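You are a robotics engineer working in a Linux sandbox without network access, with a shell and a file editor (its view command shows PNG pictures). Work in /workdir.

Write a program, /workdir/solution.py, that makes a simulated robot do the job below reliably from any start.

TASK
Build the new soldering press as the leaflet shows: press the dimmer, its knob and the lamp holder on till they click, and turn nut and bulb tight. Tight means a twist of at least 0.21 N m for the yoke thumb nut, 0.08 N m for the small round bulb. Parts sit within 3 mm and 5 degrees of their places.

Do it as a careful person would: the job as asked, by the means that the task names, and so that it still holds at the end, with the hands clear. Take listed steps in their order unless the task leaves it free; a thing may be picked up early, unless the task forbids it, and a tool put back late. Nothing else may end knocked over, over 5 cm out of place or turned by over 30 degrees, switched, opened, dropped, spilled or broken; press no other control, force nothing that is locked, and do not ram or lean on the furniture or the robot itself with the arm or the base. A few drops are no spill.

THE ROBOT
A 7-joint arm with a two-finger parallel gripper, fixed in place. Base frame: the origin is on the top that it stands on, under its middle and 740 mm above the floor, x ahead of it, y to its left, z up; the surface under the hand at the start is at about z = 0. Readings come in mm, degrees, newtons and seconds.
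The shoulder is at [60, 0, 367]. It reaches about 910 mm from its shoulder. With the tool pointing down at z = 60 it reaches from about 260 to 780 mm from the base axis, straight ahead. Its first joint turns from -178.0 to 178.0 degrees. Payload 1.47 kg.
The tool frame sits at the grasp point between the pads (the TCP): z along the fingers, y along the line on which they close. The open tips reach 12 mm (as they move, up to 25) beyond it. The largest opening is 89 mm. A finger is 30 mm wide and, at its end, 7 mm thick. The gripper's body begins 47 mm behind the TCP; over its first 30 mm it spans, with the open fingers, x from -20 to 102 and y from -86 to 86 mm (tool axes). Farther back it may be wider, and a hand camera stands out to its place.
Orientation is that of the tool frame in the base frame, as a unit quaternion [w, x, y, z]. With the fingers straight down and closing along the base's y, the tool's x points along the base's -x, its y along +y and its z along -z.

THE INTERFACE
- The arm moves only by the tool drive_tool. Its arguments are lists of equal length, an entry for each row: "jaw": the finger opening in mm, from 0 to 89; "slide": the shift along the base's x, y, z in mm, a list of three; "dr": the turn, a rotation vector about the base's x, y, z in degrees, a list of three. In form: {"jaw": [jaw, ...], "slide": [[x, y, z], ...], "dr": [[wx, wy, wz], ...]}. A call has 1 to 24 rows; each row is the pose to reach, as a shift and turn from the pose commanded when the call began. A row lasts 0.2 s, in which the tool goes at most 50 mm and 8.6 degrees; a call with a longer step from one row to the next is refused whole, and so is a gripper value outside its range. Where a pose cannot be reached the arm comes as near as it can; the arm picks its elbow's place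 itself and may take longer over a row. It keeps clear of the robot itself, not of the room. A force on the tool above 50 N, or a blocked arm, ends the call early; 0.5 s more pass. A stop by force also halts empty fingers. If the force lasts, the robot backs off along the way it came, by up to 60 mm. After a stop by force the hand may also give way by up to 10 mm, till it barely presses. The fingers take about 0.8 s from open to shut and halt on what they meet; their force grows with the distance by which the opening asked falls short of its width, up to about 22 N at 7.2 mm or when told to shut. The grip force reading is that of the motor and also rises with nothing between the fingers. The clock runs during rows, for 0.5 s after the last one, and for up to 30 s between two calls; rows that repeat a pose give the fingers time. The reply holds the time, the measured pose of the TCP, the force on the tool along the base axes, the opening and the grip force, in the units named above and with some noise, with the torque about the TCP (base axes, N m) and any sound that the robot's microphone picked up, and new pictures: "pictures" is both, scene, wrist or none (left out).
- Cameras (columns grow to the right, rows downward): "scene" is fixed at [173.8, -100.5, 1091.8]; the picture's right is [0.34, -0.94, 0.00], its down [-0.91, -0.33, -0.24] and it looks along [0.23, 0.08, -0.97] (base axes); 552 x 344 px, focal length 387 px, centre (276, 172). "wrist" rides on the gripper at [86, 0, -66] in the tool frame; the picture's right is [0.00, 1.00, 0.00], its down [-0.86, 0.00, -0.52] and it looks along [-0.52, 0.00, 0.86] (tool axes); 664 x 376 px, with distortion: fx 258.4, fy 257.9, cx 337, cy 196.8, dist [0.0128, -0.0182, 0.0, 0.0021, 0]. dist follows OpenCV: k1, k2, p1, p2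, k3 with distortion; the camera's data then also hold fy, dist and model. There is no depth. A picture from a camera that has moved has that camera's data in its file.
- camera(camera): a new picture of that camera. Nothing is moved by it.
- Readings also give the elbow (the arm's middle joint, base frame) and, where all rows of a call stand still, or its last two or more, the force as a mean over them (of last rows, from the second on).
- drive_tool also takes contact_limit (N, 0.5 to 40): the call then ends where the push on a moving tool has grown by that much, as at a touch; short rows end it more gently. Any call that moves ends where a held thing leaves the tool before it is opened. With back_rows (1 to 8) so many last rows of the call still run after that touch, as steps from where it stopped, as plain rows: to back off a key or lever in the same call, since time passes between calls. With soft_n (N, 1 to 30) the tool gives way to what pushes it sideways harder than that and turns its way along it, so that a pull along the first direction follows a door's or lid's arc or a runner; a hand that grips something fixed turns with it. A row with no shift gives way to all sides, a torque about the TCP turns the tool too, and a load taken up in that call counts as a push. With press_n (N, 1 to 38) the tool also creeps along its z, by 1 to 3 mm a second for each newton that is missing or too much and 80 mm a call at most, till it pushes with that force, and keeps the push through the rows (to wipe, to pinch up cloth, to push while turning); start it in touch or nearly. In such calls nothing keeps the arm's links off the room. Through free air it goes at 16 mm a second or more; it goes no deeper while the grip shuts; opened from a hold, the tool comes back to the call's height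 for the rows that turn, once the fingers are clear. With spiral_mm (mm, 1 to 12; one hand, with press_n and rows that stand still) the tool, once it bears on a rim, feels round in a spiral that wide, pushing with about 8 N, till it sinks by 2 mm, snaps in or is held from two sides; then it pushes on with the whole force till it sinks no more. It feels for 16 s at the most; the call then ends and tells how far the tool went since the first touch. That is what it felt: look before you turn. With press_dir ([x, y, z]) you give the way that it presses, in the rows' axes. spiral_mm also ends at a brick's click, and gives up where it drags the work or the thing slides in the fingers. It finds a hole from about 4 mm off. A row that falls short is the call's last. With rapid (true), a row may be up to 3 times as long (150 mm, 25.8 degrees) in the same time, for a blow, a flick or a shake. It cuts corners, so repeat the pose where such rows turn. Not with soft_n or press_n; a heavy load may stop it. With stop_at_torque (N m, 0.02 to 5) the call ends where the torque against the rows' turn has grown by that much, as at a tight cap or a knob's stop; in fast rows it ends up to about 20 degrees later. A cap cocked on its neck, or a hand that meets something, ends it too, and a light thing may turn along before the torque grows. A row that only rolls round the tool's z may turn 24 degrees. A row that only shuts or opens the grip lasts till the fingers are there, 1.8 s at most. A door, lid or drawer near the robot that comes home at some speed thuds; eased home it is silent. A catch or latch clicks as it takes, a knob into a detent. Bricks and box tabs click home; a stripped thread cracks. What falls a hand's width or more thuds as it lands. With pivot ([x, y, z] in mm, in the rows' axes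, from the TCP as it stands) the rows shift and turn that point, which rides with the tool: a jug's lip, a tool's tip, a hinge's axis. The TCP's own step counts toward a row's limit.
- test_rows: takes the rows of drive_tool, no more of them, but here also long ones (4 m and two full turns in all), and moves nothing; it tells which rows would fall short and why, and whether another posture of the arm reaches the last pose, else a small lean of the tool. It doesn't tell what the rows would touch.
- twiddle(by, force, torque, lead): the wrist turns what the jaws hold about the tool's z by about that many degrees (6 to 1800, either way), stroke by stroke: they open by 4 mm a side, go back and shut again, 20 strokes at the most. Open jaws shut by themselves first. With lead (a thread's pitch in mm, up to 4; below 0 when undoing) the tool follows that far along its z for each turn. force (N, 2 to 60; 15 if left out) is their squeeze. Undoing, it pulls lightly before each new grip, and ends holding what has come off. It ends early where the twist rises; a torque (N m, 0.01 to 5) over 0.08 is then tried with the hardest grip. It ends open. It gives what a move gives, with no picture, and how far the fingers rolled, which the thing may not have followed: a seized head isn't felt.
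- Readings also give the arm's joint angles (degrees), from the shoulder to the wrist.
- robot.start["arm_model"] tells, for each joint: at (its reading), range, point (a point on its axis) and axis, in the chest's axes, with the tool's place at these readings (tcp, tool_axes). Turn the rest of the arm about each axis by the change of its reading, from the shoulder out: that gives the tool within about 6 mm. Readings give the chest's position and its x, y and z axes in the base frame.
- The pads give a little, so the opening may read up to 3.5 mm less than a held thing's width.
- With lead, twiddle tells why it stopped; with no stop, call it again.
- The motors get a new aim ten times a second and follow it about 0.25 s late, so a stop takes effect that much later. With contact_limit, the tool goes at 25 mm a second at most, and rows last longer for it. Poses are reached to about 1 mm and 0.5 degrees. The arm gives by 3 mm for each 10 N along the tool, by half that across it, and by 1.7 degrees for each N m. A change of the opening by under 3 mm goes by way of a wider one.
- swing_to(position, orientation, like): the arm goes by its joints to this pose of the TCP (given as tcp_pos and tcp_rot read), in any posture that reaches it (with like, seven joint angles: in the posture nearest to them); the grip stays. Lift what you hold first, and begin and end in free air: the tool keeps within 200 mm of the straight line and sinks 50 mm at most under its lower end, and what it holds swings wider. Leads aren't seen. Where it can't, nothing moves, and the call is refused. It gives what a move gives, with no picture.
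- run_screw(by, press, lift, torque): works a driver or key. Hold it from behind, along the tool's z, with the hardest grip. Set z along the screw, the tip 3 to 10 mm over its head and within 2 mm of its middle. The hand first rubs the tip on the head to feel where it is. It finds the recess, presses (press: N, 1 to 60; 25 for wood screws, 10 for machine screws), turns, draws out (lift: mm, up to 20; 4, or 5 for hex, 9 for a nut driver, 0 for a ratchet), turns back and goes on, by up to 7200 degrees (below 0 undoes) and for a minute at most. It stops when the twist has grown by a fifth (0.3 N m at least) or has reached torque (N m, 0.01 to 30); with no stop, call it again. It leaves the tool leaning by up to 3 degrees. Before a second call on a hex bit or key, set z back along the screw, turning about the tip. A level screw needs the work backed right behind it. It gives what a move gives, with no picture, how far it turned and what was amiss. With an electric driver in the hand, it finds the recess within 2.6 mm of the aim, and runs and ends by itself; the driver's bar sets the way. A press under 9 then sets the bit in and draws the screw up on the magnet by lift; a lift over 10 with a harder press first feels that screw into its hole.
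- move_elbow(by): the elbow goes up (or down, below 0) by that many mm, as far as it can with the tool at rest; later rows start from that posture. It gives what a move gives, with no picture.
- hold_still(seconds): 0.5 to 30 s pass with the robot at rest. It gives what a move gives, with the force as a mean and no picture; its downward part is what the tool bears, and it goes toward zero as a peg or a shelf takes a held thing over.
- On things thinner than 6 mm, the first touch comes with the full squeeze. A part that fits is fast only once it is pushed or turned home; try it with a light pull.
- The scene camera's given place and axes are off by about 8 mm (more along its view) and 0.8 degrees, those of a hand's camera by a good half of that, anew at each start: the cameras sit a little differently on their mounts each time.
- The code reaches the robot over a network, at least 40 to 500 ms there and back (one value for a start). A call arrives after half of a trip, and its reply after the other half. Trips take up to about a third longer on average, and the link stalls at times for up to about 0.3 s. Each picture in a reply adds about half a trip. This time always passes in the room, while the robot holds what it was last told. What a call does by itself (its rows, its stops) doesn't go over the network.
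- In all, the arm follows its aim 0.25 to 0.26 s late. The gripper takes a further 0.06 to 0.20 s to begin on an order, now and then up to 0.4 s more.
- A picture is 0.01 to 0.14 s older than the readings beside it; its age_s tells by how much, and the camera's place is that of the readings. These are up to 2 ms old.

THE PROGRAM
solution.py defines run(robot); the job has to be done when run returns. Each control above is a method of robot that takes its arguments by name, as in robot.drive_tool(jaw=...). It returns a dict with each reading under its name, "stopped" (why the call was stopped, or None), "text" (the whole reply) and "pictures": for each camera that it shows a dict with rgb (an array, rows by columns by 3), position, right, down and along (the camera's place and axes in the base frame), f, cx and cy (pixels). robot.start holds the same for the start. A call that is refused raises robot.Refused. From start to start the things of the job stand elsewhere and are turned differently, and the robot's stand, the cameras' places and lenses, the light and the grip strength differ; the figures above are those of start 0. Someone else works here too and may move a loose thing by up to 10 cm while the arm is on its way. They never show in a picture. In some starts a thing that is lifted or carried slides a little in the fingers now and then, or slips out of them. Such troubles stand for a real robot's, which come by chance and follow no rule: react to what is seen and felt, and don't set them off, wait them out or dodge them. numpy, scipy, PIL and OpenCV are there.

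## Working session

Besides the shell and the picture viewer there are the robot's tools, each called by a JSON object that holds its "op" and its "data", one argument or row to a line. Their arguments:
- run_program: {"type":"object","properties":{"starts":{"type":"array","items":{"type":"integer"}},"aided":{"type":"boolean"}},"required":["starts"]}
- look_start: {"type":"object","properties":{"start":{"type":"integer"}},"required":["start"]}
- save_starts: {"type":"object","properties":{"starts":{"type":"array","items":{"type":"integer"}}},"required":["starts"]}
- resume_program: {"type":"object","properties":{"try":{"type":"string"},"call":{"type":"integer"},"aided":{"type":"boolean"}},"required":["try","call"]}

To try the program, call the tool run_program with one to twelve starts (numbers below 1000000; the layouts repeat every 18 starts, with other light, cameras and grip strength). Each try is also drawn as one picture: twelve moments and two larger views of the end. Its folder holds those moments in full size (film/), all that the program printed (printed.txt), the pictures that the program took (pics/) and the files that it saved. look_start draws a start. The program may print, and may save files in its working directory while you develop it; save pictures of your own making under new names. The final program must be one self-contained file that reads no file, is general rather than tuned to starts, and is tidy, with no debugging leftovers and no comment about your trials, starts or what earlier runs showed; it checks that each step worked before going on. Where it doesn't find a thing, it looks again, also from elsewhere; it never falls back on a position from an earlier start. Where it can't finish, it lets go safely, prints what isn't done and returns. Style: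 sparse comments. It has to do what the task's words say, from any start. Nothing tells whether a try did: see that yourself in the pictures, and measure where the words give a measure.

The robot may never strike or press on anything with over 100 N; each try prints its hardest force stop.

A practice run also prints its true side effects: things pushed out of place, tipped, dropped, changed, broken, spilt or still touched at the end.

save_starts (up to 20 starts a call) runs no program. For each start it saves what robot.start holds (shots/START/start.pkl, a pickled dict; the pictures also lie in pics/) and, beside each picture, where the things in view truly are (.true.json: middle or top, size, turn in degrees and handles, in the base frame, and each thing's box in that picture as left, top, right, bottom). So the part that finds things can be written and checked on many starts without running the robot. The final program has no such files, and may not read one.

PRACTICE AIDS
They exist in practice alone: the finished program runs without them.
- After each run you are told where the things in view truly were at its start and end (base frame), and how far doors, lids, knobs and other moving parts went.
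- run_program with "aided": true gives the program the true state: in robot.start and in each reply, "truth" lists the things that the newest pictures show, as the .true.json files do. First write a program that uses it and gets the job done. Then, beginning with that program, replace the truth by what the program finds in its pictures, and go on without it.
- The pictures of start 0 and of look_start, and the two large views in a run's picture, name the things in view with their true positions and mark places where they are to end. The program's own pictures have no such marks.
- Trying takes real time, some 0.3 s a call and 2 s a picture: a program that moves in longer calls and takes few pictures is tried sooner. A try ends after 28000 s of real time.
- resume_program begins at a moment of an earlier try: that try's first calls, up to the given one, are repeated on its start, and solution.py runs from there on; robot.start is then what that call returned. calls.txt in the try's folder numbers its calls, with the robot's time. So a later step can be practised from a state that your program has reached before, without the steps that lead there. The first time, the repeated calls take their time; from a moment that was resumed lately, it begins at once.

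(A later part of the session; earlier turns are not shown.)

View /workdir/v/sc0.png

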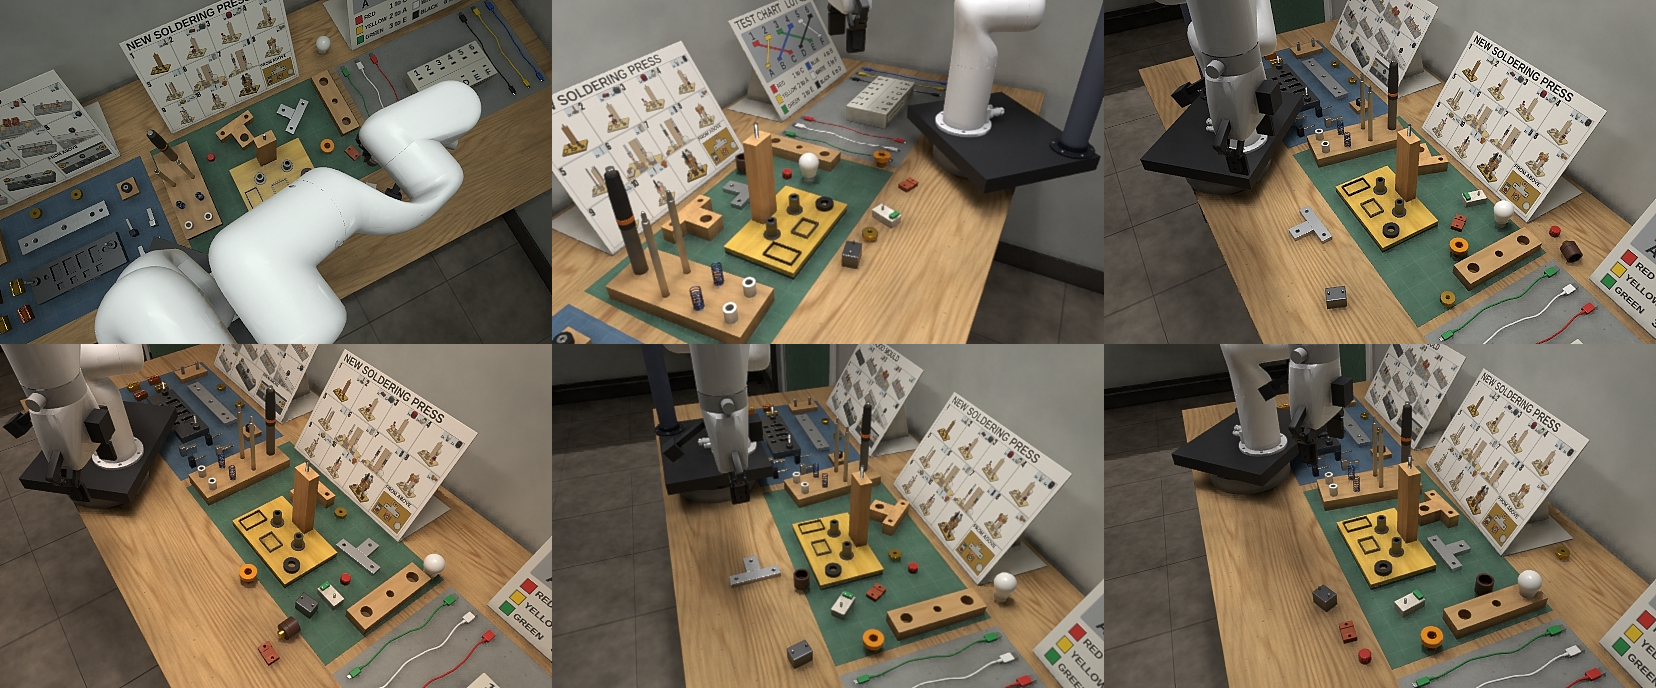

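View /workdir/v/sc1.png

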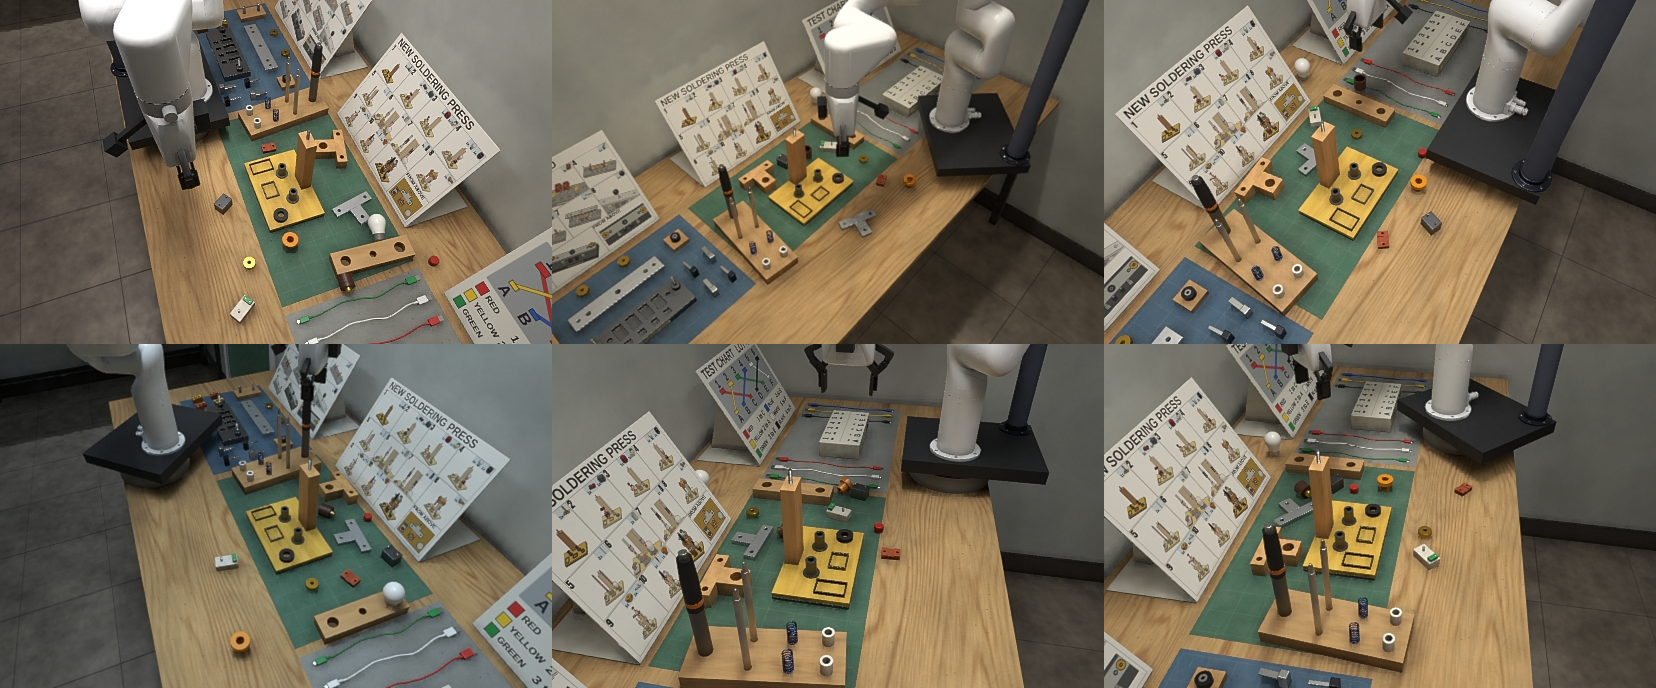

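View /workdir/v/sc2.png

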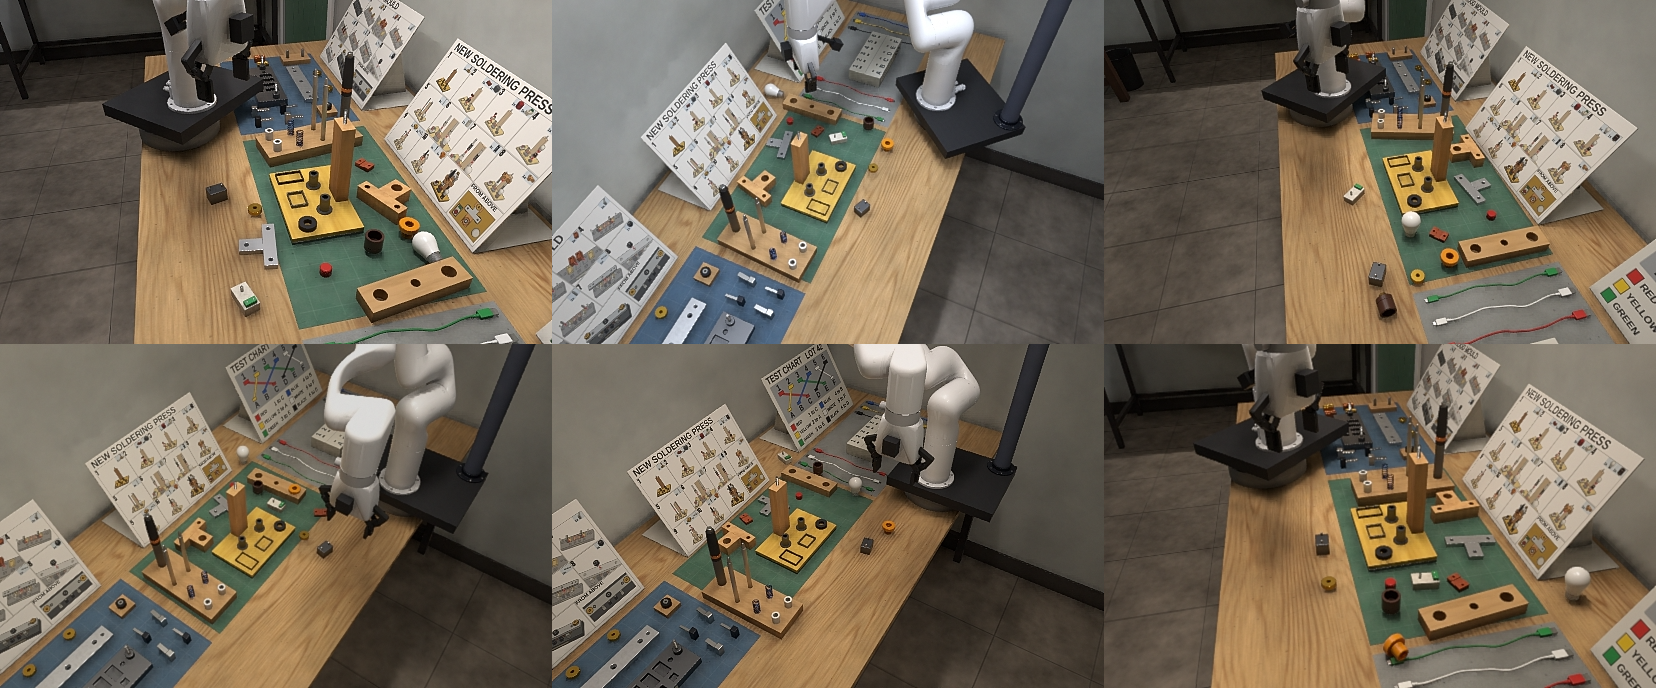

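```bash
cd /workdir; python3 -c "
import pickle,json,numpy as np,collections
A=collections.defaultdict(list)
for s in range(18):
    T={}
    for c in ('scene','wrist'):
        for t in json.load(open(f'shots/{s}/pics/000_{c}.true.json'))['things']:
            T[(t['name'],tuple(t['centre']))]=t
    for t in T.values(): A[t['name']].append((s,t))
for n,l in A.items():
    print(n)
    for s,t in l:
        if n in('return spring','nylon spacer'): continue
        c=t['centre']
        print('  ',s,c,'r=%d'%np.hypot(c[0],c[1]),t['size'],t['yaw'],t['tilt'],{k:v for k,v in t.items() if k not in('name','centre','size','yaw','tilt','box','foot_top_z')} or '')
"
```

```text
pegged anvil
   0 [452.0, -175.0, 19.0] r=484 [40.0, 30.0, 38.0] -51.0 0 
   1 [423.0, 245.0, 19.0] r=488 [40.0, 30.0, 38.0] -123.0 0 
   2 [397.0, -322.0, 19.0] r=511 [40.0, 30.0, 38.0] -158.0 0 
   3 [584.0, -294.0, 19.0] r=653 [40.0, 30.0, 38.0] -29.0 0 
   4 [54.0, -653.0, 19.0] r=655 [40.0, 30.0, 38.0] -169.0 0 
   5 [424.0, -354.0, 19.0] r=552 [40.0, 30.0, 38.0] -21.0 0 
   6 [55.0, -341.0, 19.0] r=345 [40.0, 30.0, 38.0] 35.0 0 
   7 [599.0, 78.0, 19.0] r=604 [40.0, 30.0, 38.0] 145.0 0 
   8 [58.0, 343.0, 19.0] r=347 [40.0, 30.0, 38.0] -24.0 0 
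   9 [772.0, -105.0, 19.0] r=779 [40.0, 30.0, 38.0] -35.0 0 
   10 [169.0, -227.0, 19.0] r=283 [40.0, 30.0, 38.0] 75.0 0 
   11 [442.0, 15.0, 19.0] r=442 [40.0, 30.0, 38.0] -165.0 0 
   12 [277.0, -183.0, 19.0] r=331 [40.0, 30.0, 38.0] 61.0 0 
   13 [426.0, 257.0, 19.0] r=497 [40.0, 30.0, 38.0] -158.0 0 
   14 [533.0, -467.0, 19.0] r=708 [40.0, 30.0, 38.0] -73.0 0 
   15 [364.0, -77.0, 19.0] r=372 [40.0, 30.0, 38.0] 167.0 0 
   16 [372.0, -73.0, 19.0] r=379 [40.0, 30.0, 38.0] 12.0 0 
   17 [365.0, -209.0, 19.0] r=420 [40.0, 30.0, 38.0] -49.0 0 
plug nest
   0 [540.0, -206.0, 6.0] r=577 [40.0, 26.0, 12.0] 63.0 0 
   1 [221.0, 64.0, 6.0] r=230 [40.0, 26.0, 12.0] -156.0 0 
   2 [612.0, -61.0, 6.0] r=615 [40.0, 26.0, 12.0] -101.0 0 
   3 [523.0, -407.0, 6.0] r=662 [40.0, 26.0, 12.0] -47.0 0 
   4 [256.0, -552.0, 6.0] r=608 [40.0, 26.0, 12.0] -149.0 0 
   5 [498.0, -405.0, 6.0] r=641 [40.0, 26.0, 12.0] -51.0 0 
   6 [231.0, -196.0, 6.0] r=302 [40.0, 26.0, 12.0] 175.0 0 
   7 [293.0, 167.0, 6.0] r=337 [40.0, 26.0, 12.0] -110.0 0 
   8 [137.0, 430.0, 6.0] r=451 [40.0, 26.0, 12.0] -57.0 0 
   9 [696.0, -200.0, 6.0] r=724 [40.0, 26.0, 12.0] -27.0 0 
   10 [390.0, -131.0, 6.0] r=411 [40.0, 26.0, 12.0] -87.0 0 
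   11 [181.0, 209.0, 6.0] r=276 [40.0, 26.0, 12.0] -171.0 0 
   12 [509.0, 103.0, 6.0] r=519 [40.0, 26.0, 12.0] -14.0 0 
   13 [442.0, -81.0, 6.0] r=449 [40.0, 26.0, 12.0] -148.0 0 
   14 [598.0, -293.0, 6.0] r=665 [40.0, 26.0, 12.0] -1.0 0 
   15 [238.0, -170.0, 6.0] r=292 [40.0, 26.0, 12.0] -54.0 0 
   16 [462.0, -464.0, 6.0] r=654 [40.0, 26.0, 12.0] -108.0 0 
   17 [667.0, -151.0, 6.0] r=683 [40.0, 26.0, 12.0] 154.0 0 
guide rod
   0 [284.0, 242.0, 103.0] r=373 [12.0, 12.0, 197.0] -47.0 0 
   0 [322.0, 201.0, 103.0] r=379 [12.0, 12.0, 197.0] -47.0 0 
   1 [748.0, 254.0, 103.0] r=789 [12.0, 12.0, 197.0] -131.0 0 
   1 [712.0, 212.0, 103.0] r=742 [12.0, 12.0, 197.0] -131.0 0 
   2 [313.0, 201.0, 103.0] r=371 [12.0, 12.0, 197.0] -54.0 0 
   2 [346.0, 156.0, 103.0] r=379 [12.0, 12.0, 197.0] -54.0 0 
   3 [351.0, 120.0, 103.0] r=370 [12.0, 12.0, 197.0] -45.0 0 
   3 [390.0, 81.0, 103.0] r=398 [12.0, 12.0, 197.0] -45.0 0 
   4 [331.0, -104.0, 103.0] r=346 [12.0, 12.0, 197.0] -83.0 0 
   4 [338.0, -159.0, 103.0] r=373 [12.0, 12.0, 197.0] -83.0 0 
   5 [350.0, 76.0, 103.0] r=358 [12.0, 12.0, 197.0] -51.0 0 
   5 [385.0, 32.0, 103.0] r=386 [12.0, 12.0, 197.0] -51.0 0 
   6 [338.0, -57.0, 103.0] r=342 [12.0, 12.0, 197.0] -84.0 0 
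   6 [344.0, -113.0, 103.0] r=362 [12.0, 12.0, 197.0] -84.0 0 
   7 [713.0, 379.0, 103.0] r=807 [12.0, 12.0, 197.0] -141.0 0 
   7 [669.0, 344.0, 103.0] r=752 [12.0, 12.0, 197.0] -141.0 0 
   8 [381.0, 634.0, 103.0] r=739 [12.0, 12.0, 197.0] -99.0 0 
   8 [372.0, 579.0, 103.0] r=688 [12.0, 12.0, 197.0] -99.0 0 
   9 [373.0, 149.0, 103.0] r=401 [12.0, 12.0, 197.0] -41.0 0 
   9 [416.0, 113.0, 103.0] r=431 [12.0, 12.0, 197.0] -41.0 0 
   10 [742.0, -331.0, 103.0] r=812 [12.0, 12.0, 197.0] -172.0 0 
   10 [686.0, -338.0, 103.0] r=764 [12.0, 12.0, 197.0] -172.0 0 
   11 [701.0, 396.0, 103.0] r=805 [12.0, 12.0, 197.0] -139.0 0 
   11 [658.0, 359.0, 103.0] r=749 [12.0, 12.0, 197.0] -139.0 0 
   12 [338.0, 152.0, 103.0] r=370 [12.0, 12.0, 197.0] -36.0 0 
   12 [384.0, 119.0, 103.0] r=402 [12.0, 12.0, 197.0] -36.0 0 
   13 [758.0, 274.0, 103.0] r=806 [12.0, 12.0, 197.0] -138.0 0 
   13 [717.0, 237.0, 103.0] r=755 [12.0, 12.0, 197.0] -138.0 0 
   14 [343.0, 91.0, 103.0] r=354 [12.0, 12.0, 197.0] -61.0 0 
   14 [370.0, 42.0, 103.0] r=372 [12.0, 12.0, 197.0] -61.0 0 
   15 [716.0, -348.0, 103.0] r=796 [12.0, 12.0, 197.0] 180.0 0 
   15 [660.0, -348.0, 103.0] r=746 [12.0, 12.0, 197.0] 180.0 0 
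   16 [742.0, -264.0, 103.0] r=787 [12.0, 12.0, 197.0] -179.0 0 
   16 [686.0, -265.0, 103.0] r=735 [12.0, 12.0, 197.0] -179.0 0 
   17 [386.0, 142.0, 103.0] r=411 [12.0, 12.0, 197.0] -44.0 0 
   17 [426.0, 103.0, 103.0] r=438 [12.0, 12.0, 197.0] -44.0 0 
nylon spacer
return spring
pine carriage
   0 [487.0, 119.0, 17.0] r=501 [116.0, 84.0, 34.0] -34.0 0 
   1 [681.0, 67.0, 17.0] r=684 [116.0, 84.0, 34.0] -134.0 0 
   2 [492.0, 127.0, 17.0] r=508 [116.0, 84.0, 34.0] -154.0 0 
   3 [545.0, 29.0, 17.0] r=545 [116.0, 84.0, 34.0] -44.0 0 
   4 [390.0, -320.0, 17.0] r=504 [116.0, 84.0, 34.0] -139.0 0 
   5 [533.0, -6.0, 17.0] r=533 [116.0, 84.0, 34.0] -41.0 0 
   6 [393.0, -265.0, 17.0] r=473 [116.0, 84.0, 34.0] -107.0 0 
   7 [666.0, 156.0, 17.0] r=684 [116.0, 84.0, 34.0] -139.0 0 
   8 [462.0, 443.0, 17.0] r=640 [116.0, 84.0, 34.0] -86.0 0 
   9 [575.0, 80.0, 17.0] r=580 [116.0, 84.0, 34.0] -48.0 0 
   10 [549.0, -440.0, 17.0] r=703 [116.0, 84.0, 34.0] -178.0 0 
   11 [663.0, 161.0, 17.0] r=682 [116.0, 84.0, 34.0] -134.0 0 
   12 [609.0, 6.0, 17.0] r=609 [116.0, 84.0, 34.0] 160.0 0 
   13 [680.0, 72.0, 17.0] r=683 [116.0, 84.0, 34.0] -60.0 0 
   14 [528.0, 16.0, 17.0] r=528 [116.0, 84.0, 34.0] -45.0 0 
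   15 [551.0, -411.0, 17.0] r=687 [116.0, 84.0, 34.0] -177.0 0 
   16 [568.0, -430.0, 17.0] r=712 [116.0, 84.0, 34.0] 85.0 0 
   17 [540.0, 84.0, 17.0] r=546 [116.0, 84.0, 34.0] -132.0 0 
top yoke
   0 [598.0, 5.0, 6.0] r=598 [112.0, 73.0, 12.0] -6.0 0 
   1 [584.0, -34.0, 6.0] r=584 [112.0, 73.0, 12.0] -131.0 0 
   2 [276.0, -161.0, 6.0] r=319 [112.0, 73.0, 12.0] 137.0 0 
   3 [698.0, -124.0, 6.0] r=708 [112.0, 73.0, 12.0] -37.0 0 
   4 [20.0, -396.0, 6.0] r=396 [112.0, 73.0, 12.0] 0.0 0 
   5 [618.0, -111.0, 6.0] r=627 [112.0, 73.0, 12.0] -43.0 0 
   6 [382.0, -472.0, 6.0] r=607 [112.0, 73.0, 12.0] -169.0 0 
   7 [372.0, 338.0, 6.0] r=502 [112.0, 73.0, 12.0] 23.0 0 
   8 [419.0, 306.0, 6.0] r=518 [112.0, 73.0, 12.0] -100.0 0 
   9 [659.0, -75.0, 6.0] r=663 [112.0, 73.0, 12.0] 128.0 0 
   10 [402.0, -445.0, 6.0] r=599 [112.0, 73.0, 12.0] 175.0 0 
   11 [571.0, 36.0, 6.0] r=572 [112.0, 73.0, 12.0] -175.0 0 
   12 [440.0, -260.0, 6.0] r=511 [112.0, 73.0, 12.0] 127.0 0 
   13 [581.0, -76.0, 6.0] r=585 [112.0, 73.0, 12.0] -123.0 0 
   14 [614.0, -90.0, 6.0] r=620 [112.0, 73.0, 12.0] -34.0 0 
   15 [410.0, -439.0, 6.0] r=600 [112.0, 73.0, 12.0] -103.0 0 
   16 [380.0, -431.0, 6.0] r=574 [112.0, 73.0, 12.0] -87.0 0 
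   17 [647.0, -29.0, 6.0] r=647 [112.0, 73.0, 12.0] -144.0 0 
heat guard
   0 [530.0, -129.0, 16.0] r=545 [40.0, 40.0, 32.0] -160.0 0 
   1 [243.0, -37.0, 16.0] r=245 [40.0, 40.0, 32.0] -137.0 0 
   2 [619.0, -145.0, 16.0] r=635 [40.0, 40.0, 32.0] 142.0 0 
   3 [447.0, -244.0, 16.0] r=509 [40.0, 40.0, 32.0] -179.0 0 
   4 [192.0, -675.0, 16.0] r=701 [40.0, 40.0, 32.0] 174.0 0 
   5 [649.0, -372.0, 16.0] r=748 [40.0, 40.0, 32.0] -114.0 0 
   6 [182.0, -500.0, 16.0] r=532 [40.0, 40.0, 32.0] -67.0 0 
   7 [209.0, 188.0, 16.0] r=281 [40.0, 40.0, 32.0] 102.0 0 
   8 [132.0, 260.0, 16.0] r=291 [40.0, 40.0, 32.0] 4.0 0 
   9 [534.0, -448.0, 16.0] r=697 [40.0, 40.0, 32.0] 151.0 0 
   10 [152.0, -271.0, 16.0] r=310 [40.0, 40.0, 32.0] -123.0 67 
   11 [337.0, 89.0, 16.0] r=348 [40.0, 40.0, 32.0] -128.0 0 
   12 [677.0, -70.0, 16.0] r=680 [40.0, 40.0, 32.0] 131.0 0 
   13 [256.0, 68.0, 16.0] r=264 [40.0, 40.0, 32.0] -147.0 0 
   14 [649.0, -352.0, 16.0] r=738 [40.0, 40.0, 32.0] -110.0 0 
   15 [221.0, -282.0, 24.0] r=358 [40.0, 40.0, 32.0] -176.0 0 
   16 [271.0, -51.0, 16.0] r=275 [40.0, 40.0, 32.0] 60.0 0 
   17 [653.0, -368.0, 19.0] r=749 [40.0, 40.0, 32.0] -112.0 90 
press iron
   0 [357.0, 273.0, 138.0] r=449 [27.0, 27.0, 204.0] -47.0 0 
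   1 [787.0, 184.0, 138.0] r=808 [27.0, 27.0, 204.0] -131.0 0 
   2 [390.0, 222.0, 138.0] r=448 [27.0, 27.0, 204.0] -54.0 0 
   3 [423.0, 154.0, 138.0] r=450 [27.0, 27.0, 204.0] -45.0 0 
   4 [408.0, -122.0, 138.0] r=425 [27.0, 27.0, 204.0] -83.0 0 
   5 [426.0, 101.0, 138.0] r=437 [27.0, 27.0, 204.0] -51.0 0 
   6 [416.0, -77.0, 138.0] r=423 [27.0, 27.0, 204.0] -84.0 0 
   7 [738.0, 303.0, 138.0] r=797 [27.0, 27.0, 204.0] -141.0 0 
   8 [451.0, 595.0, 138.0] r=746 [27.0, 27.0, 204.0] -99.0 0 
   9 [443.0, 188.0, 138.0] r=481 [27.0, 27.0, 204.0] -41.0 0 
   10 [724.0, -409.0, 138.0] r=831 [27.0, 27.0, 204.0] -172.0 0 
   11 [729.0, 321.0, 138.0] r=796 [27.0, 27.0, 204.0] -139.0 0 
   12 [405.0, 196.0, 138.0] r=449 [27.0, 27.0, 204.0] -36.0 0 
   13 [788.0, 200.0, 138.0] r=812 [27.0, 27.0, 204.0] -138.0 0 
   14 [422.0, 103.0, 138.0] r=434 [27.0, 27.0, 204.0] -61.0 0 
   15 [688.0, -423.0, 138.0] r=807 [27.0, 27.0, 204.0] 180.0 0 
   16 [716.0, -340.0, 138.0] r=792 [27.0, 27.0, 204.0] -179.0 0 
   17 [458.0, 176.0, 138.0] r=490 [27.0, 27.0, 204.0] -44.0 0 
yoke thumb nut
   0 [341.0, -141.0, 8.0] r=369 [30.0, 30.0, 16.0] -97.0 0 
   1 [368.0, 196.0, 8.0] r=416 [30.0, 30.0, 16.0] -32.0 0 
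   2 [613.0, -269.0, 8.0] r=669 [30.0, 30.0, 16.0] -81.0 0 
   3 [635.0, -18.0, 8.0] r=635 [30.0, 30.0, 16.0] -128.0 0 
   4 [346.0, -462.0, 8.0] r=577 [30.0, 30.0, 16.0] -19.0 0 
   5 [845.0, -33.0, 8.0] r=845 [30.0, 30.0, 16.0] 114.0 0 
   6 [71.0, -517.0, 8.0] r=521 [30.0, 30.0, 16.0] -26.0 0 
   7 [341.0, 75.0, 8.0] r=349 [30.0, 30.0, 16.0] -148.0 0 
   8 [349.0, 190.0, 8.0] r=397 [30.0, 30.0, 16.0] -38.0 0 
   9 [619.0, -253.0, 8.0] r=668 [30.0, 30.0, 16.0] 119.0 0 
   10 [302.0, -471.0, 8.0] r=559 [30.0, 30.0, 16.0] -150.0 0 
   11 [366.0, 282.0, 8.0] r=462 [30.0, 30.0, 16.0] -78.0 0 
   12 [377.0, -177.0, 8.0] r=416 [30.0, 30.0, 16.0] 147.0 0 
   13 [333.0, 130.0, 8.0] r=357 [30.0, 30.0, 16.0] -44.0 0 
   14 [608.0, -423.0, 8.0] r=740 [30.0, 30.0, 16.0] -99.0 0 
   15 [350.0, -159.0, 8.0] r=384 [30.0, 30.0, 16.0] 23.0 0 
   16 [298.0, -467.0, 8.0] r=553 [30.0, 30.0, 16.0] 69.0 0 
   17 [450.0, -296.0, 8.0] r=538 [30.0, 30.0, 16.0] -133.0 0 
dimmer unit
   0 [441.0, -282.0, 16.0] r=523 [30.0, 54.0, 32.0] 96.0 0 
   1 [315.0, 156.0, 16.0] r=351 [30.0, 54.0, 32.0] 24.0 0 
   2 [638.0, 22.0, 16.0] r=638 [30.0, 54.0, 32.0] 120.0 0 
   3 [631.0, -259.0, 16.0] r=682 [30.0, 54.0, 32.0] 47.0 0 
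   4 [174.0, -567.0, 16.0] r=593 [30.0, 54.0, 32.0] -49.0 0 
   5 [582.0, -301.0, 16.0] r=655 [30.0, 54.0, 32.0] -34.0 0 
   6 [23.0, -616.0, 16.0] r=616 [30.0, 54.0, 32.0] -56.0 0 
   7 [453.0, 11.0, 16.0] r=453 [30.0, 54.0, 32.0] -100.0 0 
   8 [480.0, 193.0, 16.0] r=517 [30.0, 54.0, 32.0] -139.0 0 
   9 [406.0, -270.0, 16.0] r=487 [30.0, 54.0, 32.0] -57.0 0 
   10 [267.0, -265.0, 16.0] r=376 [30.0, 54.0, 32.0] 166.0 0 
   11 [413.0, 345.0, 16.0] r=538 [30.0, 54.0, 32.0] 0.0 0 
   12 [495.0, -377.0, 16.0] r=622 [30.0, 54.0, 32.0] -116.0 0 
   13 [390.0, -24.0, 16.0] r=390 [30.0, 54.0, 32.0] 84.0 0 
   14 [349.0, -293.0, 16.0] r=455 [30.0, 54.0, 32.0] -3.0 0 
   15 [296.0, -301.0, 16.0] r=422 [30.0, 54.0, 32.0] 3.0 0 
   16 [129.0, -549.0, 16.0] r=563 [30.0, 54.0, 32.0] -19.0 0 
   17 [611.0, -187.0, 16.0] r=638 [30.0, 54.0, 32.0] -53.0 0 
heat knob
   0 [396.0, 178.0, 9.0] r=434 [22.0, 22.0, 18.0] -141.0 0 
   1 [471.0, -59.0, 9.0] r=474 [22.0, 22.0, 18.0] -144.0 0 
   2 [827.0, -36.0, 9.0] r=827 [22.0, 22.0, 18.0] -44.0 0 
   3 [660.0, -211.0, 9.0] r=692 [22.0, 22.0, 18.0] -35.0 0 
   4 [366.0, -515.0, 9.0] r=631 [22.0, 22.0, 18.0] -62.0 0 
   5 [550.0, -443.0, 9.0] r=706 [22.0, 22.0, 18.0] -76.0 0 
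   6 [497.0, -660.0, 9.0] r=826 [22.0, 22.0, 18.0] 173.0 0 
   7 [544.0, -18.0, 9.0] r=544 [22.0, 22.0, 18.0] -79.0 0 
   8 [167.0, 162.0, 9.0] r=232 [22.0, 22.0, 18.0] 93.0 0 
   9 [688.0, 11.0, 9.0] r=688 [22.0, 22.0, 18.0] -76.0 0 
   10 [306.0, -165.0, 9.0] r=347 [22.0, 22.0, 18.0] 148.0 0 
   11 [409.0, 55.0, 9.0] r=412 [22.0, 22.0, 18.0] -138.0 0 
   12 [583.0, -245.0, 9.0] r=632 [22.0, 22.0, 18.0] 30.0 0 
   13 [514.0, -156.0, 9.0] r=537 [22.0, 22.0, 18.0] 27.0 0 
   14 [684.0, -171.0, 9.0] r=705 [22.0, 22.0, 18.0] -45.0 0 
   15 [307.0, -473.0, 9.0] r=563 [22.0, 22.0, 18.0] 173.0 0 
   16 [281.0, -382.0, 9.0] r=474 [22.0, 22.0, 18.0] 105.0 0 
   17 [556.0, -232.0, 9.0] r=602 [22.0, 22.0, 18.0] 135.0 0 
plug-in lamp holder
   0 [535.0, -265.0, 21.0] r=597 [36.0, 36.0, 42.0] -106.0 0 
   1 [562.0, -114.0, 21.0] r=573 [36.0, 36.0, 42.0] 159.0 0 
   2 [855.0, -90.0, 18.0] r=859 [36.0, 36.0, 42.0] -153.0 91 
   3 [552.0, -357.0, 18.0] r=657 [36.0, 36.0, 42.0] -42.0 91 
   4 [110.0, -481.0, 21.0] r=493 [36.0, 36.0, 42.0] -91.0 0 
   5 [708.0, -211.0, 21.0] r=738 [36.0, 36.0, 42.0] 35.0 0 
   6 [269.0, -643.0, 18.0] r=697 [36.0, 36.0, 42.0] -7.0 90 
   7 [526.0, 49.0, 21.0] r=528 [36.0, 36.0, 42.0] 131.0 0 
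   8 [433.0, 28.0, 21.0] r=433 [36.0, 36.0, 42.0] -161.0 0 
   9 [582.0, -16.0, 18.0] r=582 [36.0, 36.0, 42.0] 80.0 91 
   10 [370.0, -368.0, 18.0] r=521 [36.0, 36.0, 42.0] 0.0 90 
   11 [517.0, 1.0, 18.0] r=517 [36.0, 36.0, 42.0] 7.0 90 
   12 [634.0, -146.0, 21.0] r=650 [36.0, 36.0, 42.0] -28.0 0 
   13 [276.0, -36.0, 21.0] r=278 [36.0, 36.0, 42.0] -158.0 0 
   14 [583.0, -516.0, 18.0] r=778 [36.0, 36.0, 42.0] 50.0 90 
   15 [276.0, -392.0, 21.0] r=479 [36.0, 36.0, 42.0] -152.0 0 
   16 [134.0, -399.0, 21.0] r=420 [36.0, 36.0, 42.0] 49.0 0 
   17 [590.0, -286.0, 21.0] r=655 [36.0, 36.0, 42.0] -99.0 0 
```

```bash
cd /workdir; python3 -c "
import pickle,numpy as np
from PIL import Image
d=pickle.load(open('shots/0/start.pkl','rb'))
p=d['pictures']['scene']
def ray(u,v,z):
    r=p['along']+p['right']*(u-p['cx'])/p['f']+p['down']*(v-p['cy'])/p['f']
    return p['position']+r*(z-p['position'][2])/r[2]
print(ray(170,133,0),ray(301,80,0))
for z in (150,200,250,300): print(ray(120,42,z))
print(ray(229,178,15),ray(300,139,15),ray(265,137,200), ray(322,45,40))
Image.open('shots/12/pics/000_scene.png').resize((1656,1032),Image.LANCZOS).save('v/a.png')
"
```

```text
[436.16541531 330.6566936    0.        ] [732.93137099  19.43439477   0.        ]
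[595.50683966 506.30598456 150.        ]
[573.11849608 474.09075921 200.        ]
[550.7301525  441.87553387 250.        ]
[528.34180893 409.66030853 300.        ]
[365.05890437 111.4722834   15.        ] [544.99358934 -41.08085522  15.        ] [457.14826178  30.38291127 200.        ] [844.98882542  -7.17231746  40.        ]
```

View /workdir/v/a.png

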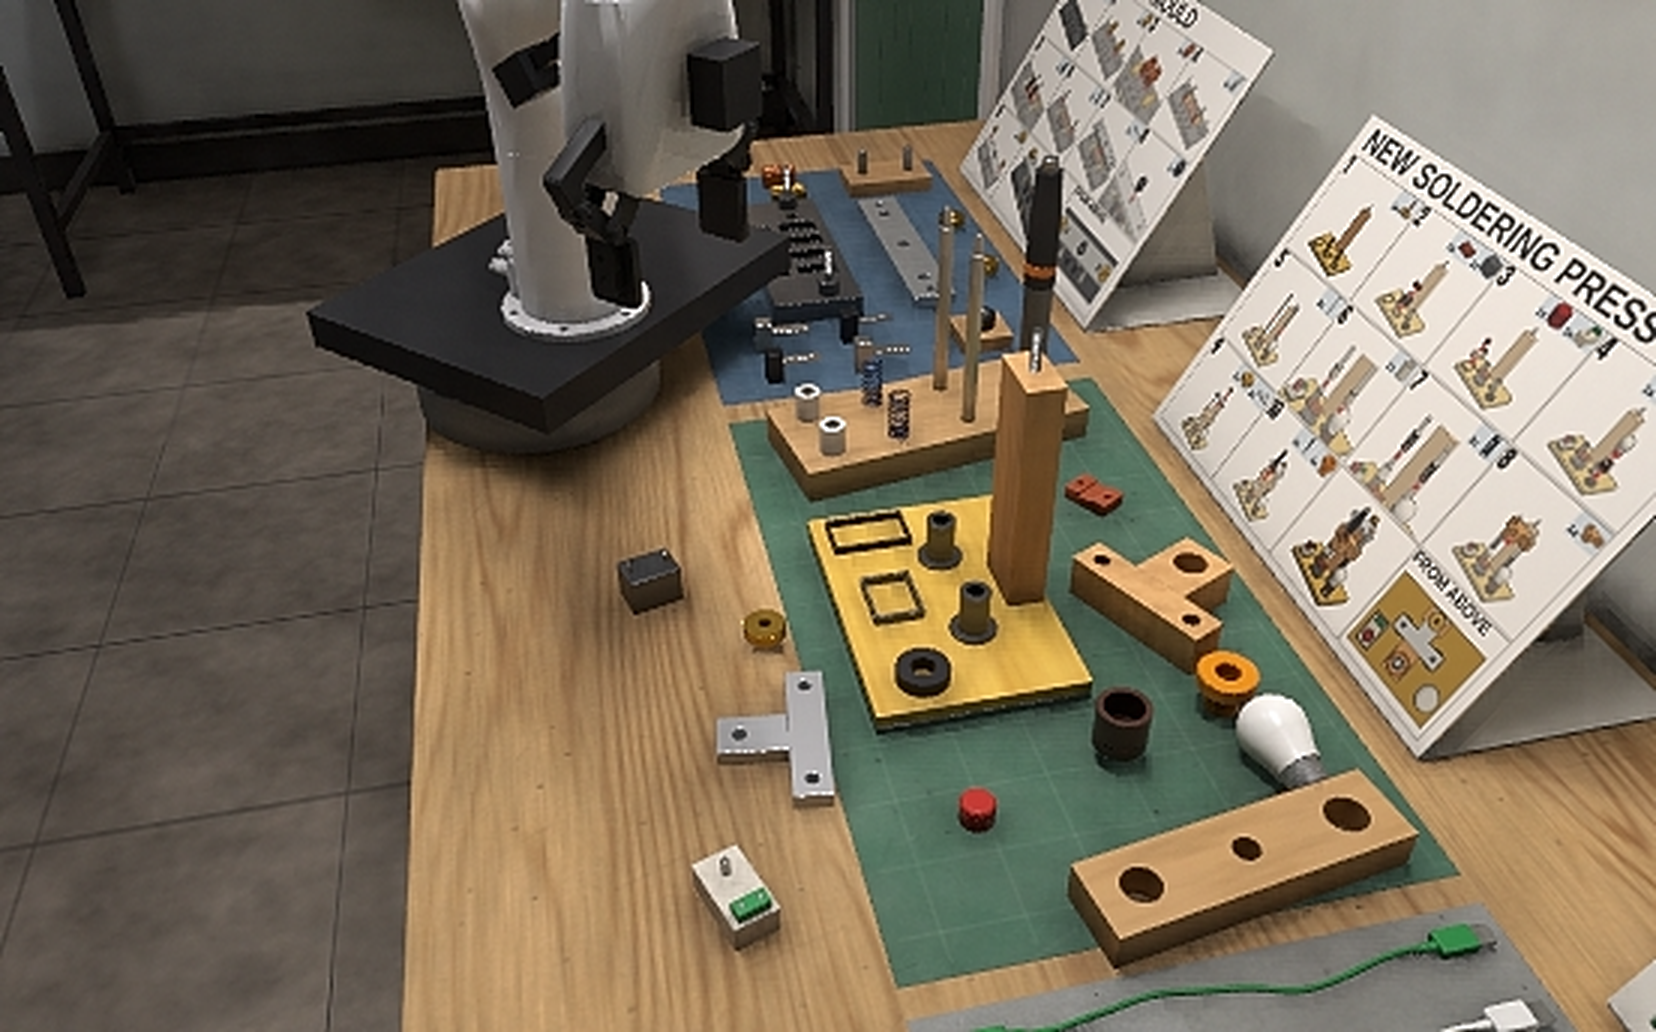

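```bash
cd /workdir; mkdir -p dev; cat > dev/base0.py <<'EOF'
import numpy as np, cv2, pickle, os, time
from scipy.spatial.transform import Rotation as Rot
def q2R(q): return Rot.from_quat([q[1],q[2],q[3],q[0]]).as_matrix()
def R2q(R):
    x,y,z,w=Rot.from_matrix(R).as_quat(); return [float(w),float(x),float(y),float(z)]
def rot(axis,deg):
    a=np.array(axis,float); return Rot.from_rotvec(a/np.linalg.norm(a)*np.radians(deg)).as_matrix()
DOWN=np.diag([-1.,1,-1])
def down(yaw): return rot([0,0,1],yaw)@DOWN
CAMP=np.array([86.,0,-66]); CAMR=np.array([[0,1,0],[-.856,0,-.517],[-.517,0,.856]]).T
class A:
    def __init__(s,robot):
        s.r=robot; s.last=robot.start; s.p=np.array(s.last['tcp_pos']); s.R=q2R(s.last['tcp_rot']); s.jaw=89
    def go(s,p=None,R=None,jaw=None,step=40,ang=8,**kw):
        p=s.p if p is None else np.array(p,float); R=s.R if R is None else R
        if jaw is not None: s.jaw=jaw
        while True:
            d=p-s.p; w=Rot.from_matrix(R@s.R.T).as_rotvec(degrees=True)
            n=max(1,int(np.ceil(max(np.linalg.norm(d)/step,np.linalg.norm(w)/ang))))
            m=min(n,24); f=np.arange(1,m+1)[:,None]/n
            s.last=s.r.drive_tool(jaw=[s.jaw]*m,slide=(f*d).tolist(),dr=(f*w).tolist(),**(kw if m==n else {k:v for k,v in kw.items() if k!='pictures'}))
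            s.p=s.p+f[-1]*d; s.R=Rot.from_rotvec(f[-1]*w,degrees=True).as_matrix()@s.R
            if s.last['stopped']:
                print('STOP',s.last['text']); s.p=np.array(s.last['tcp_pos']); s.R=q2R(s.last['tcp_rot']); return s.last
            if m==n: return s.last
    def swing(s,p,R,like=None):
        kw={} if like is None else dict(like=list(map(float,like)))
        s.last=s.r.swing_to(position=list(map(float,p)),orientation=R2q(R),**kw); s.p=np.array(p,float); s.R=R; return s.last
    def campose(s,c,along,right):
        along=np.array(along,float); along/=np.linalg.norm(along); right=np.array(right,float); right-=along*(right@along); right/=np.linalg.norm(right)
        C=np.array([right,np.cross(along,right),along]).T
        R=C@CAMR.T; R=Rot.from_matrix(R).as_matrix()
        return np.array(c)-R@CAMP,R
EOF
cat dev/base0.py > solution.py; cat >> solution.py <<'EOF'
def run(robot):
    a=A(robot)
    print(os.getcwd(),os.listdir('.'))
    print(robot.start.get('truth'))
    print([m for m in dir(robot) if not m.startswith('_')])
    L=np.array([436.,331,0]);Rr=np.array([733.,19,0]); u=(Rr-L)/np.linalg.norm(Rr-L); b=np.array([-u[1],u[0],0])
    up=b*np.sin(np.radians(30))+np.array([0,0,np.cos(np.radians(30))]); n=np.cross(up,u)
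    print(u,b,up,n)
    r=a.go([430,-250,450])
    print(r['text'])
    c=(L+Rr)/2+up*260-n*330
    p,R=a.campose(c,n+np.array([0,0,-.2]),-u)
    print(p,R)
    r=a.go(p,R,pictures='both')
    print(r['text'])
    print(r.get('truth'))
    r=robot.camera(camera='wrist'); print(r['text'],r.keys())
EOF
```

```text
(no output)
```

{"op": "run_program", "data": {
  "starts": [0],
  "aided": true
}}

```text
start 0: the program ran to its end; ended at 4 s after 3 calls; force stops 0; side effects: none; picture: runs/002_start0/film.png
truly, at the start (base frame, mm): pegged anvil middle [452.0, -175.0, 19.0], turned -51.0 degrees; plug nest middle [540.0, -206.0, 6.0], turned 63.0 degrees; guide rod middle [284.0, 242.0, 103.0], turned -47.0 degrees; nylon spacer middle [193.0, 156.0, 43.0], turned -47.0 degrees; return spring middle [237.0, 197.0, 50.0], turned -47.0 degrees; guide rod middle [322.0, 201.0, 103.0], turned -47.0 degrees; nylon spacer middle [231.0, 115.0, 43.0], turned -47.0 degrees; return spring middle [275.0, 156.0, 50.0], turned -47.0 degrees; pine carriage middle [487.0, 119.0, 17.0], turned -34.0 degrees; top yoke middle [598.0, 5.0, 6.0], turned -6.0 degrees; heat guard middle [530.0, -129.0, 16.0], turned -160.0 degrees; press iron middle [357.0, 273.0, 138.0], turned -47.0 degrees; yoke thumb nut middle [341.0, -141.0, 8.0], turned -97.0 degrees; dimmer unit middle [441.0, -282.0, 16.0], turned 96.0 degrees; heat knob middle [396.0, 178.0, 9.0], turned -141.0 degrees; plug-in lamp holder middle [535.0, -265.0, 21.0], turned -106.0 degrees
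truly, at the end (base frame, mm): pegged anvil middle [452.0, -175.0, 19.0], turned -51.0 degrees; plug nest middle [540.0, -206.0, 6.0], turned 63.0 degrees; pine carriage middle [487.0, 119.0, 17.0], turned -34.0 degrees; top yoke middle [598.0, 5.0, 6.0], turned -6.0 degrees; heat guard middle [530.0, -129.0, 16.0], turned -160.0 degrees; press iron middle [357.0, 273.0, 138.0], turned -47.0 degrees; yoke thumb nut middle [341.0, -141.0, 8.0], turned -97.0 degrees; dimmer unit middle [441.0, -282.0, 16.0], turned 96.0 degrees; plug-in lamp holder middle [535.0, -265.0, 21.0], turned -106.0 degrees; small round bulb middle [824.0, -24.0, 37.0], turned -157.0 degrees; press leaflet middle [643.0, 232.0, 133.0], turned -45.0 degrees; new press base middle [400.0, -18.0, 115.0], turned -45.0 degrees; rod stand middle [285.0, 204.0, 65.0], turned -47.0 degrees; lamp parts block middle [669.0, -110.0, 14.0], turned -45.0 degrees
0.062]
ft_force: [-0.3, 0.1, 0.4]
ft_torque: [0.03, 0.02, -0.03]
opening: 88.9
grasp_force: 0.0
joint angles: [1.2, -6.4, 11.2, 124.5, 15.7, 45.6, 139.3]
elbow: [79.7, 8.8, 662.4]
joints allow a turn about the tool's z of: [30.0, -310.0]
chest position: [0.0, 0.1, 367.1]
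chest axes: [[1.0, 0.0, 0.0], [0.0, 1.0, 0.0], [0.0, 0.0, 1.0]]
[{'name': 'pegged anvil', 'centre': [452.0, -175.0, 19.0], 'size': [40.0, 30.0, 38.0], 'yaw': -51.0, 'tilt': 0, 'foot_top_z': [0.0, 38.0]}, {'name': 'plug nest', 'centre': [540.0, -206.0, 6.0], 'size': [40.0, 26.0, 12.0], 'yaw': 63.0, 'tilt': 0, 'foot_top_z': [0.0, 12.0]}, {'name': 'pine carriage', 'centre': [487.0, 119.0, 17.0], 'size': [116.0, 84.0, 34.0], 'yaw': -34.0, 'tilt': 0, 'foot_top_z': [0.0, 34.0]}, {'name': 'top yoke', 'centre': [598.0, 5.0, 6.0], 'size': [112.0, 73.0, 12.0], 'yaw': -6.0, 'tilt': 0, 'foot_top_z': [0.0, 12.0]}, {'name': 'heat guard', 'centre': [530.0, -129.0, 16.0], 'size': [40.0, 40.0, 32.0], 'yaw': -160.0, 'tilt': 0, 'foot_top_z': [0.0, 32.0]}, {'name': 'press iron', 'centre': [357.0, 273.0, 138.0], 'size': [27.0, 27.0, 204.0], 'yaw': -47.0, 'tilt': 0, 'foot_top_z': [36.0, 240.0]}, {'name': 'yoke thumb nut', 'centre': [341.0, -141.0, 8.0], 'size': [30.0, 30.0, 16.0], 'yaw': -97.0, 'tilt': 0, 'foot_top_z': [0.0, 16.0]}, {'name': 'dimmer unit', 'centre': [441.0, -282.0, 16.0], 'size': [30.0, 54.0, 32.0], 'yaw': 96.0, 'tilt': 0, 'foot_top_z': [0.0, 32.0]}, {'name': 'heat knob', 'centre': [396.0, 178.0, 9.0], 'size': [22.0, 22.0, 18.0], 'yaw': -141.0, 'tilt': 0, 'foot_top_z': [0.0, 18.0]}, {'name': 'plug-in lamp holder', 'centre': [535.0, -265.0, 21.0], 'size': [36.0, 36.0, 42.0], 'yaw': -106.0, 'tilt': 0, 'foot_top_z': [0.0, 42.0]}, {'name': 'small round bulb', 'centre': [824.0, -24.0, 37.0], 'size': [45.0, 45.0, 73.0], 'yaw': -157.0, 'tilt': 0, 'foot_top_z': [0.0, 73.0]}, {'name': 'press leaflet', 'centre': [643.0, 232.0, 133.0], 'size': [420.0, 193.0, 265.0], 'yaw': -45.0, 'tilt': 0, 'foot_top_z': [0.0, 265.0]}, {'name': 'new press base', 'centre': [400.0, -18.0, 115.0], 'size':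 [220.0, 150.0, 230.0], 'yaw': -45.0, 'tilt': 0, 'foot_top_z': [0.0, 230.0]}, {'name': 'rod stand', 'centre': [285.0, 204.0, 65.0], 'size': [104.0, 260.0, 130.0], 'yaw': -47.0, 'tilt': 0, 'foot_top_z': [0.0, 130.0]}, {'name': 'lamp parts block', 'centre': [669.0, -110.0, 14.0], 'size': [54.0, 200.0, 28.0], 'yaw': -45.0, 'tilt': 0, 'foot_top_z': [0.0, 28.0]}]
taken dict_keys(['stopped', 'text', 'taken', 'truth', 'pictures'])
```

```bash
cd /workdir; ls -R runs/002_start0; cat runs/002_start0/printed.txt | cut -c1-400; cat runs/002_start0/calls.txt | cut -c1-300; ls pics
```

```text
runs/002_start0:
calls.txt
film
film.png
pics
printed.txt
solution.py

runs/002_start0/film:
00_0s.png
01_0s.png
02_0s.png
03_4s.png
04_4s.png
05_4s.png
06_4s.png
07_4s.png
08_4s.png
09_4s.png
10_4s.png
11_4s.png

runs/002_start0/pics:
000_scene.json
000_scene.png
000_wrist.json
000_wrist.png
002_scene.json
002_scene.png
002_wrist.json
002_wrist.png
003_wrist.json
003_wrist.png
/workdir/runs/002_start0 ['.link', 'solution.py', 'printed.txt', 'pics']
[{'name': 'pegged anvil', 'centre': [452.0, -175.0, 19.0], 'size': [40.0, 30.0, 38.0], 'yaw': -51.0, 'tilt': 0, 'foot_top_z': [0.0, 38.0]}, {'name': 'plug nest', 'centre': [540.0, -206.0, 6.0], 'size': [40.0, 26.0, 12.0], 'yaw': 63.0, 'tilt': 0, 'foot_top_z': [0.0, 12.0]}, {'name': 'guide rod', 'centre': [284.0, 242.0, 103.0], 'size': [12.0, 12.0, 197.0], 'yaw': -47.0, 'tilt': 0, 'foot_top_z': [4.
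['Refused', 'start']
[ 0.68948125 -0.72430353  0.        ] [0.72430353 0.68948125 0.        ] [0.36215177 0.34474062 0.8660254 ] [ 0.62726526  0.59710828 -0.5       ]
t: 1.2
tcp_pos: [430.8, -249.5, 448.2]
tcp_rot: [0.001, 0.0, 1.0, 0.0]
ft_force: [-0.3, 0.5, 0.4]
ft_torque: [-0.01, -0.01, 0.01]
opening: 88.9
grasp_force: 0.0
joint angles: [-21.7, -6.2, -11.4, 103.8, -1.2, 82.3, 147.0]
elbow: [74.2, -16.1, 664.2]
joints allow a turn about the tool's z of: [30.0, -320.0]
chest position: [0.0, 0.1, 367.1]
chest axes: [[1.0, 0.0, 0.0], [0.0, 1.0, 0.0], [0.0, 0.0, 1.0]]
[546.51275185 138.83906186 357.41796973] [[-6.80963928e-01 -6.89481248e-01  2.46786826e-01]
 [-6.48225278e-01  7.24303533e-01  2.34922074e-01]
 [-3.40722935e-01 -1.94289029e-16 -9.40163753e-01]]
t: 3.9
tcp_pos: [544.0, 139.1, 357.2]
tcp_rot: [0.16, -0.366, 0.914, 0.062]
ft_force: [-0.3, 0.1, 0.4]
ft_torque: [0.03, 0.02, -0.03]
opening: 88.9
grasp_force: 0.0
joint angles: [1.2, -6.4, 11.2, 124.5, 15.7, 45.6, 139.3]
elbow: [79.7, 8.8, 662.4]
joints allow a turn about the tool's z of: [30.0, -310.0]
chest position: [0.0, 0.1, 367.1]
chest axes: [[1.0, 0.0, 0.0], [0.0, 1.0, 0.0], [0.0, 0.0, 1.0]]
[{'name': 'pegged anvil', 'centre': [452.0, -175.0, 19.0], 'size': [40.0, 30.0, 38.0], 'yaw': -51.0, 'tilt': 0, 'foot_top_z': [0.0, 38.0]}, {'name': 'plug nest', 'centre': [540.0, -206.0, 6.0], 'size': [40.0, 26.0, 12.0], 'yaw': 63.0, 'tilt': 0, 'foot_top_z': [0.0, 12.0]}, {'name': 'pine carriage', 'centre': [487.0, 119.0, 17.0], 'size': [116.0, 84.0, 34.0], 'yaw': -34.0, 'tilt': 0, 'foot_top_z': 
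taken dict_keys(['stopped', 'text', 'taken', 'truth', 'pictures'])
1 1.2 s drive_tool
2 3.9 s drive_tool
3 4.1 s camera
```

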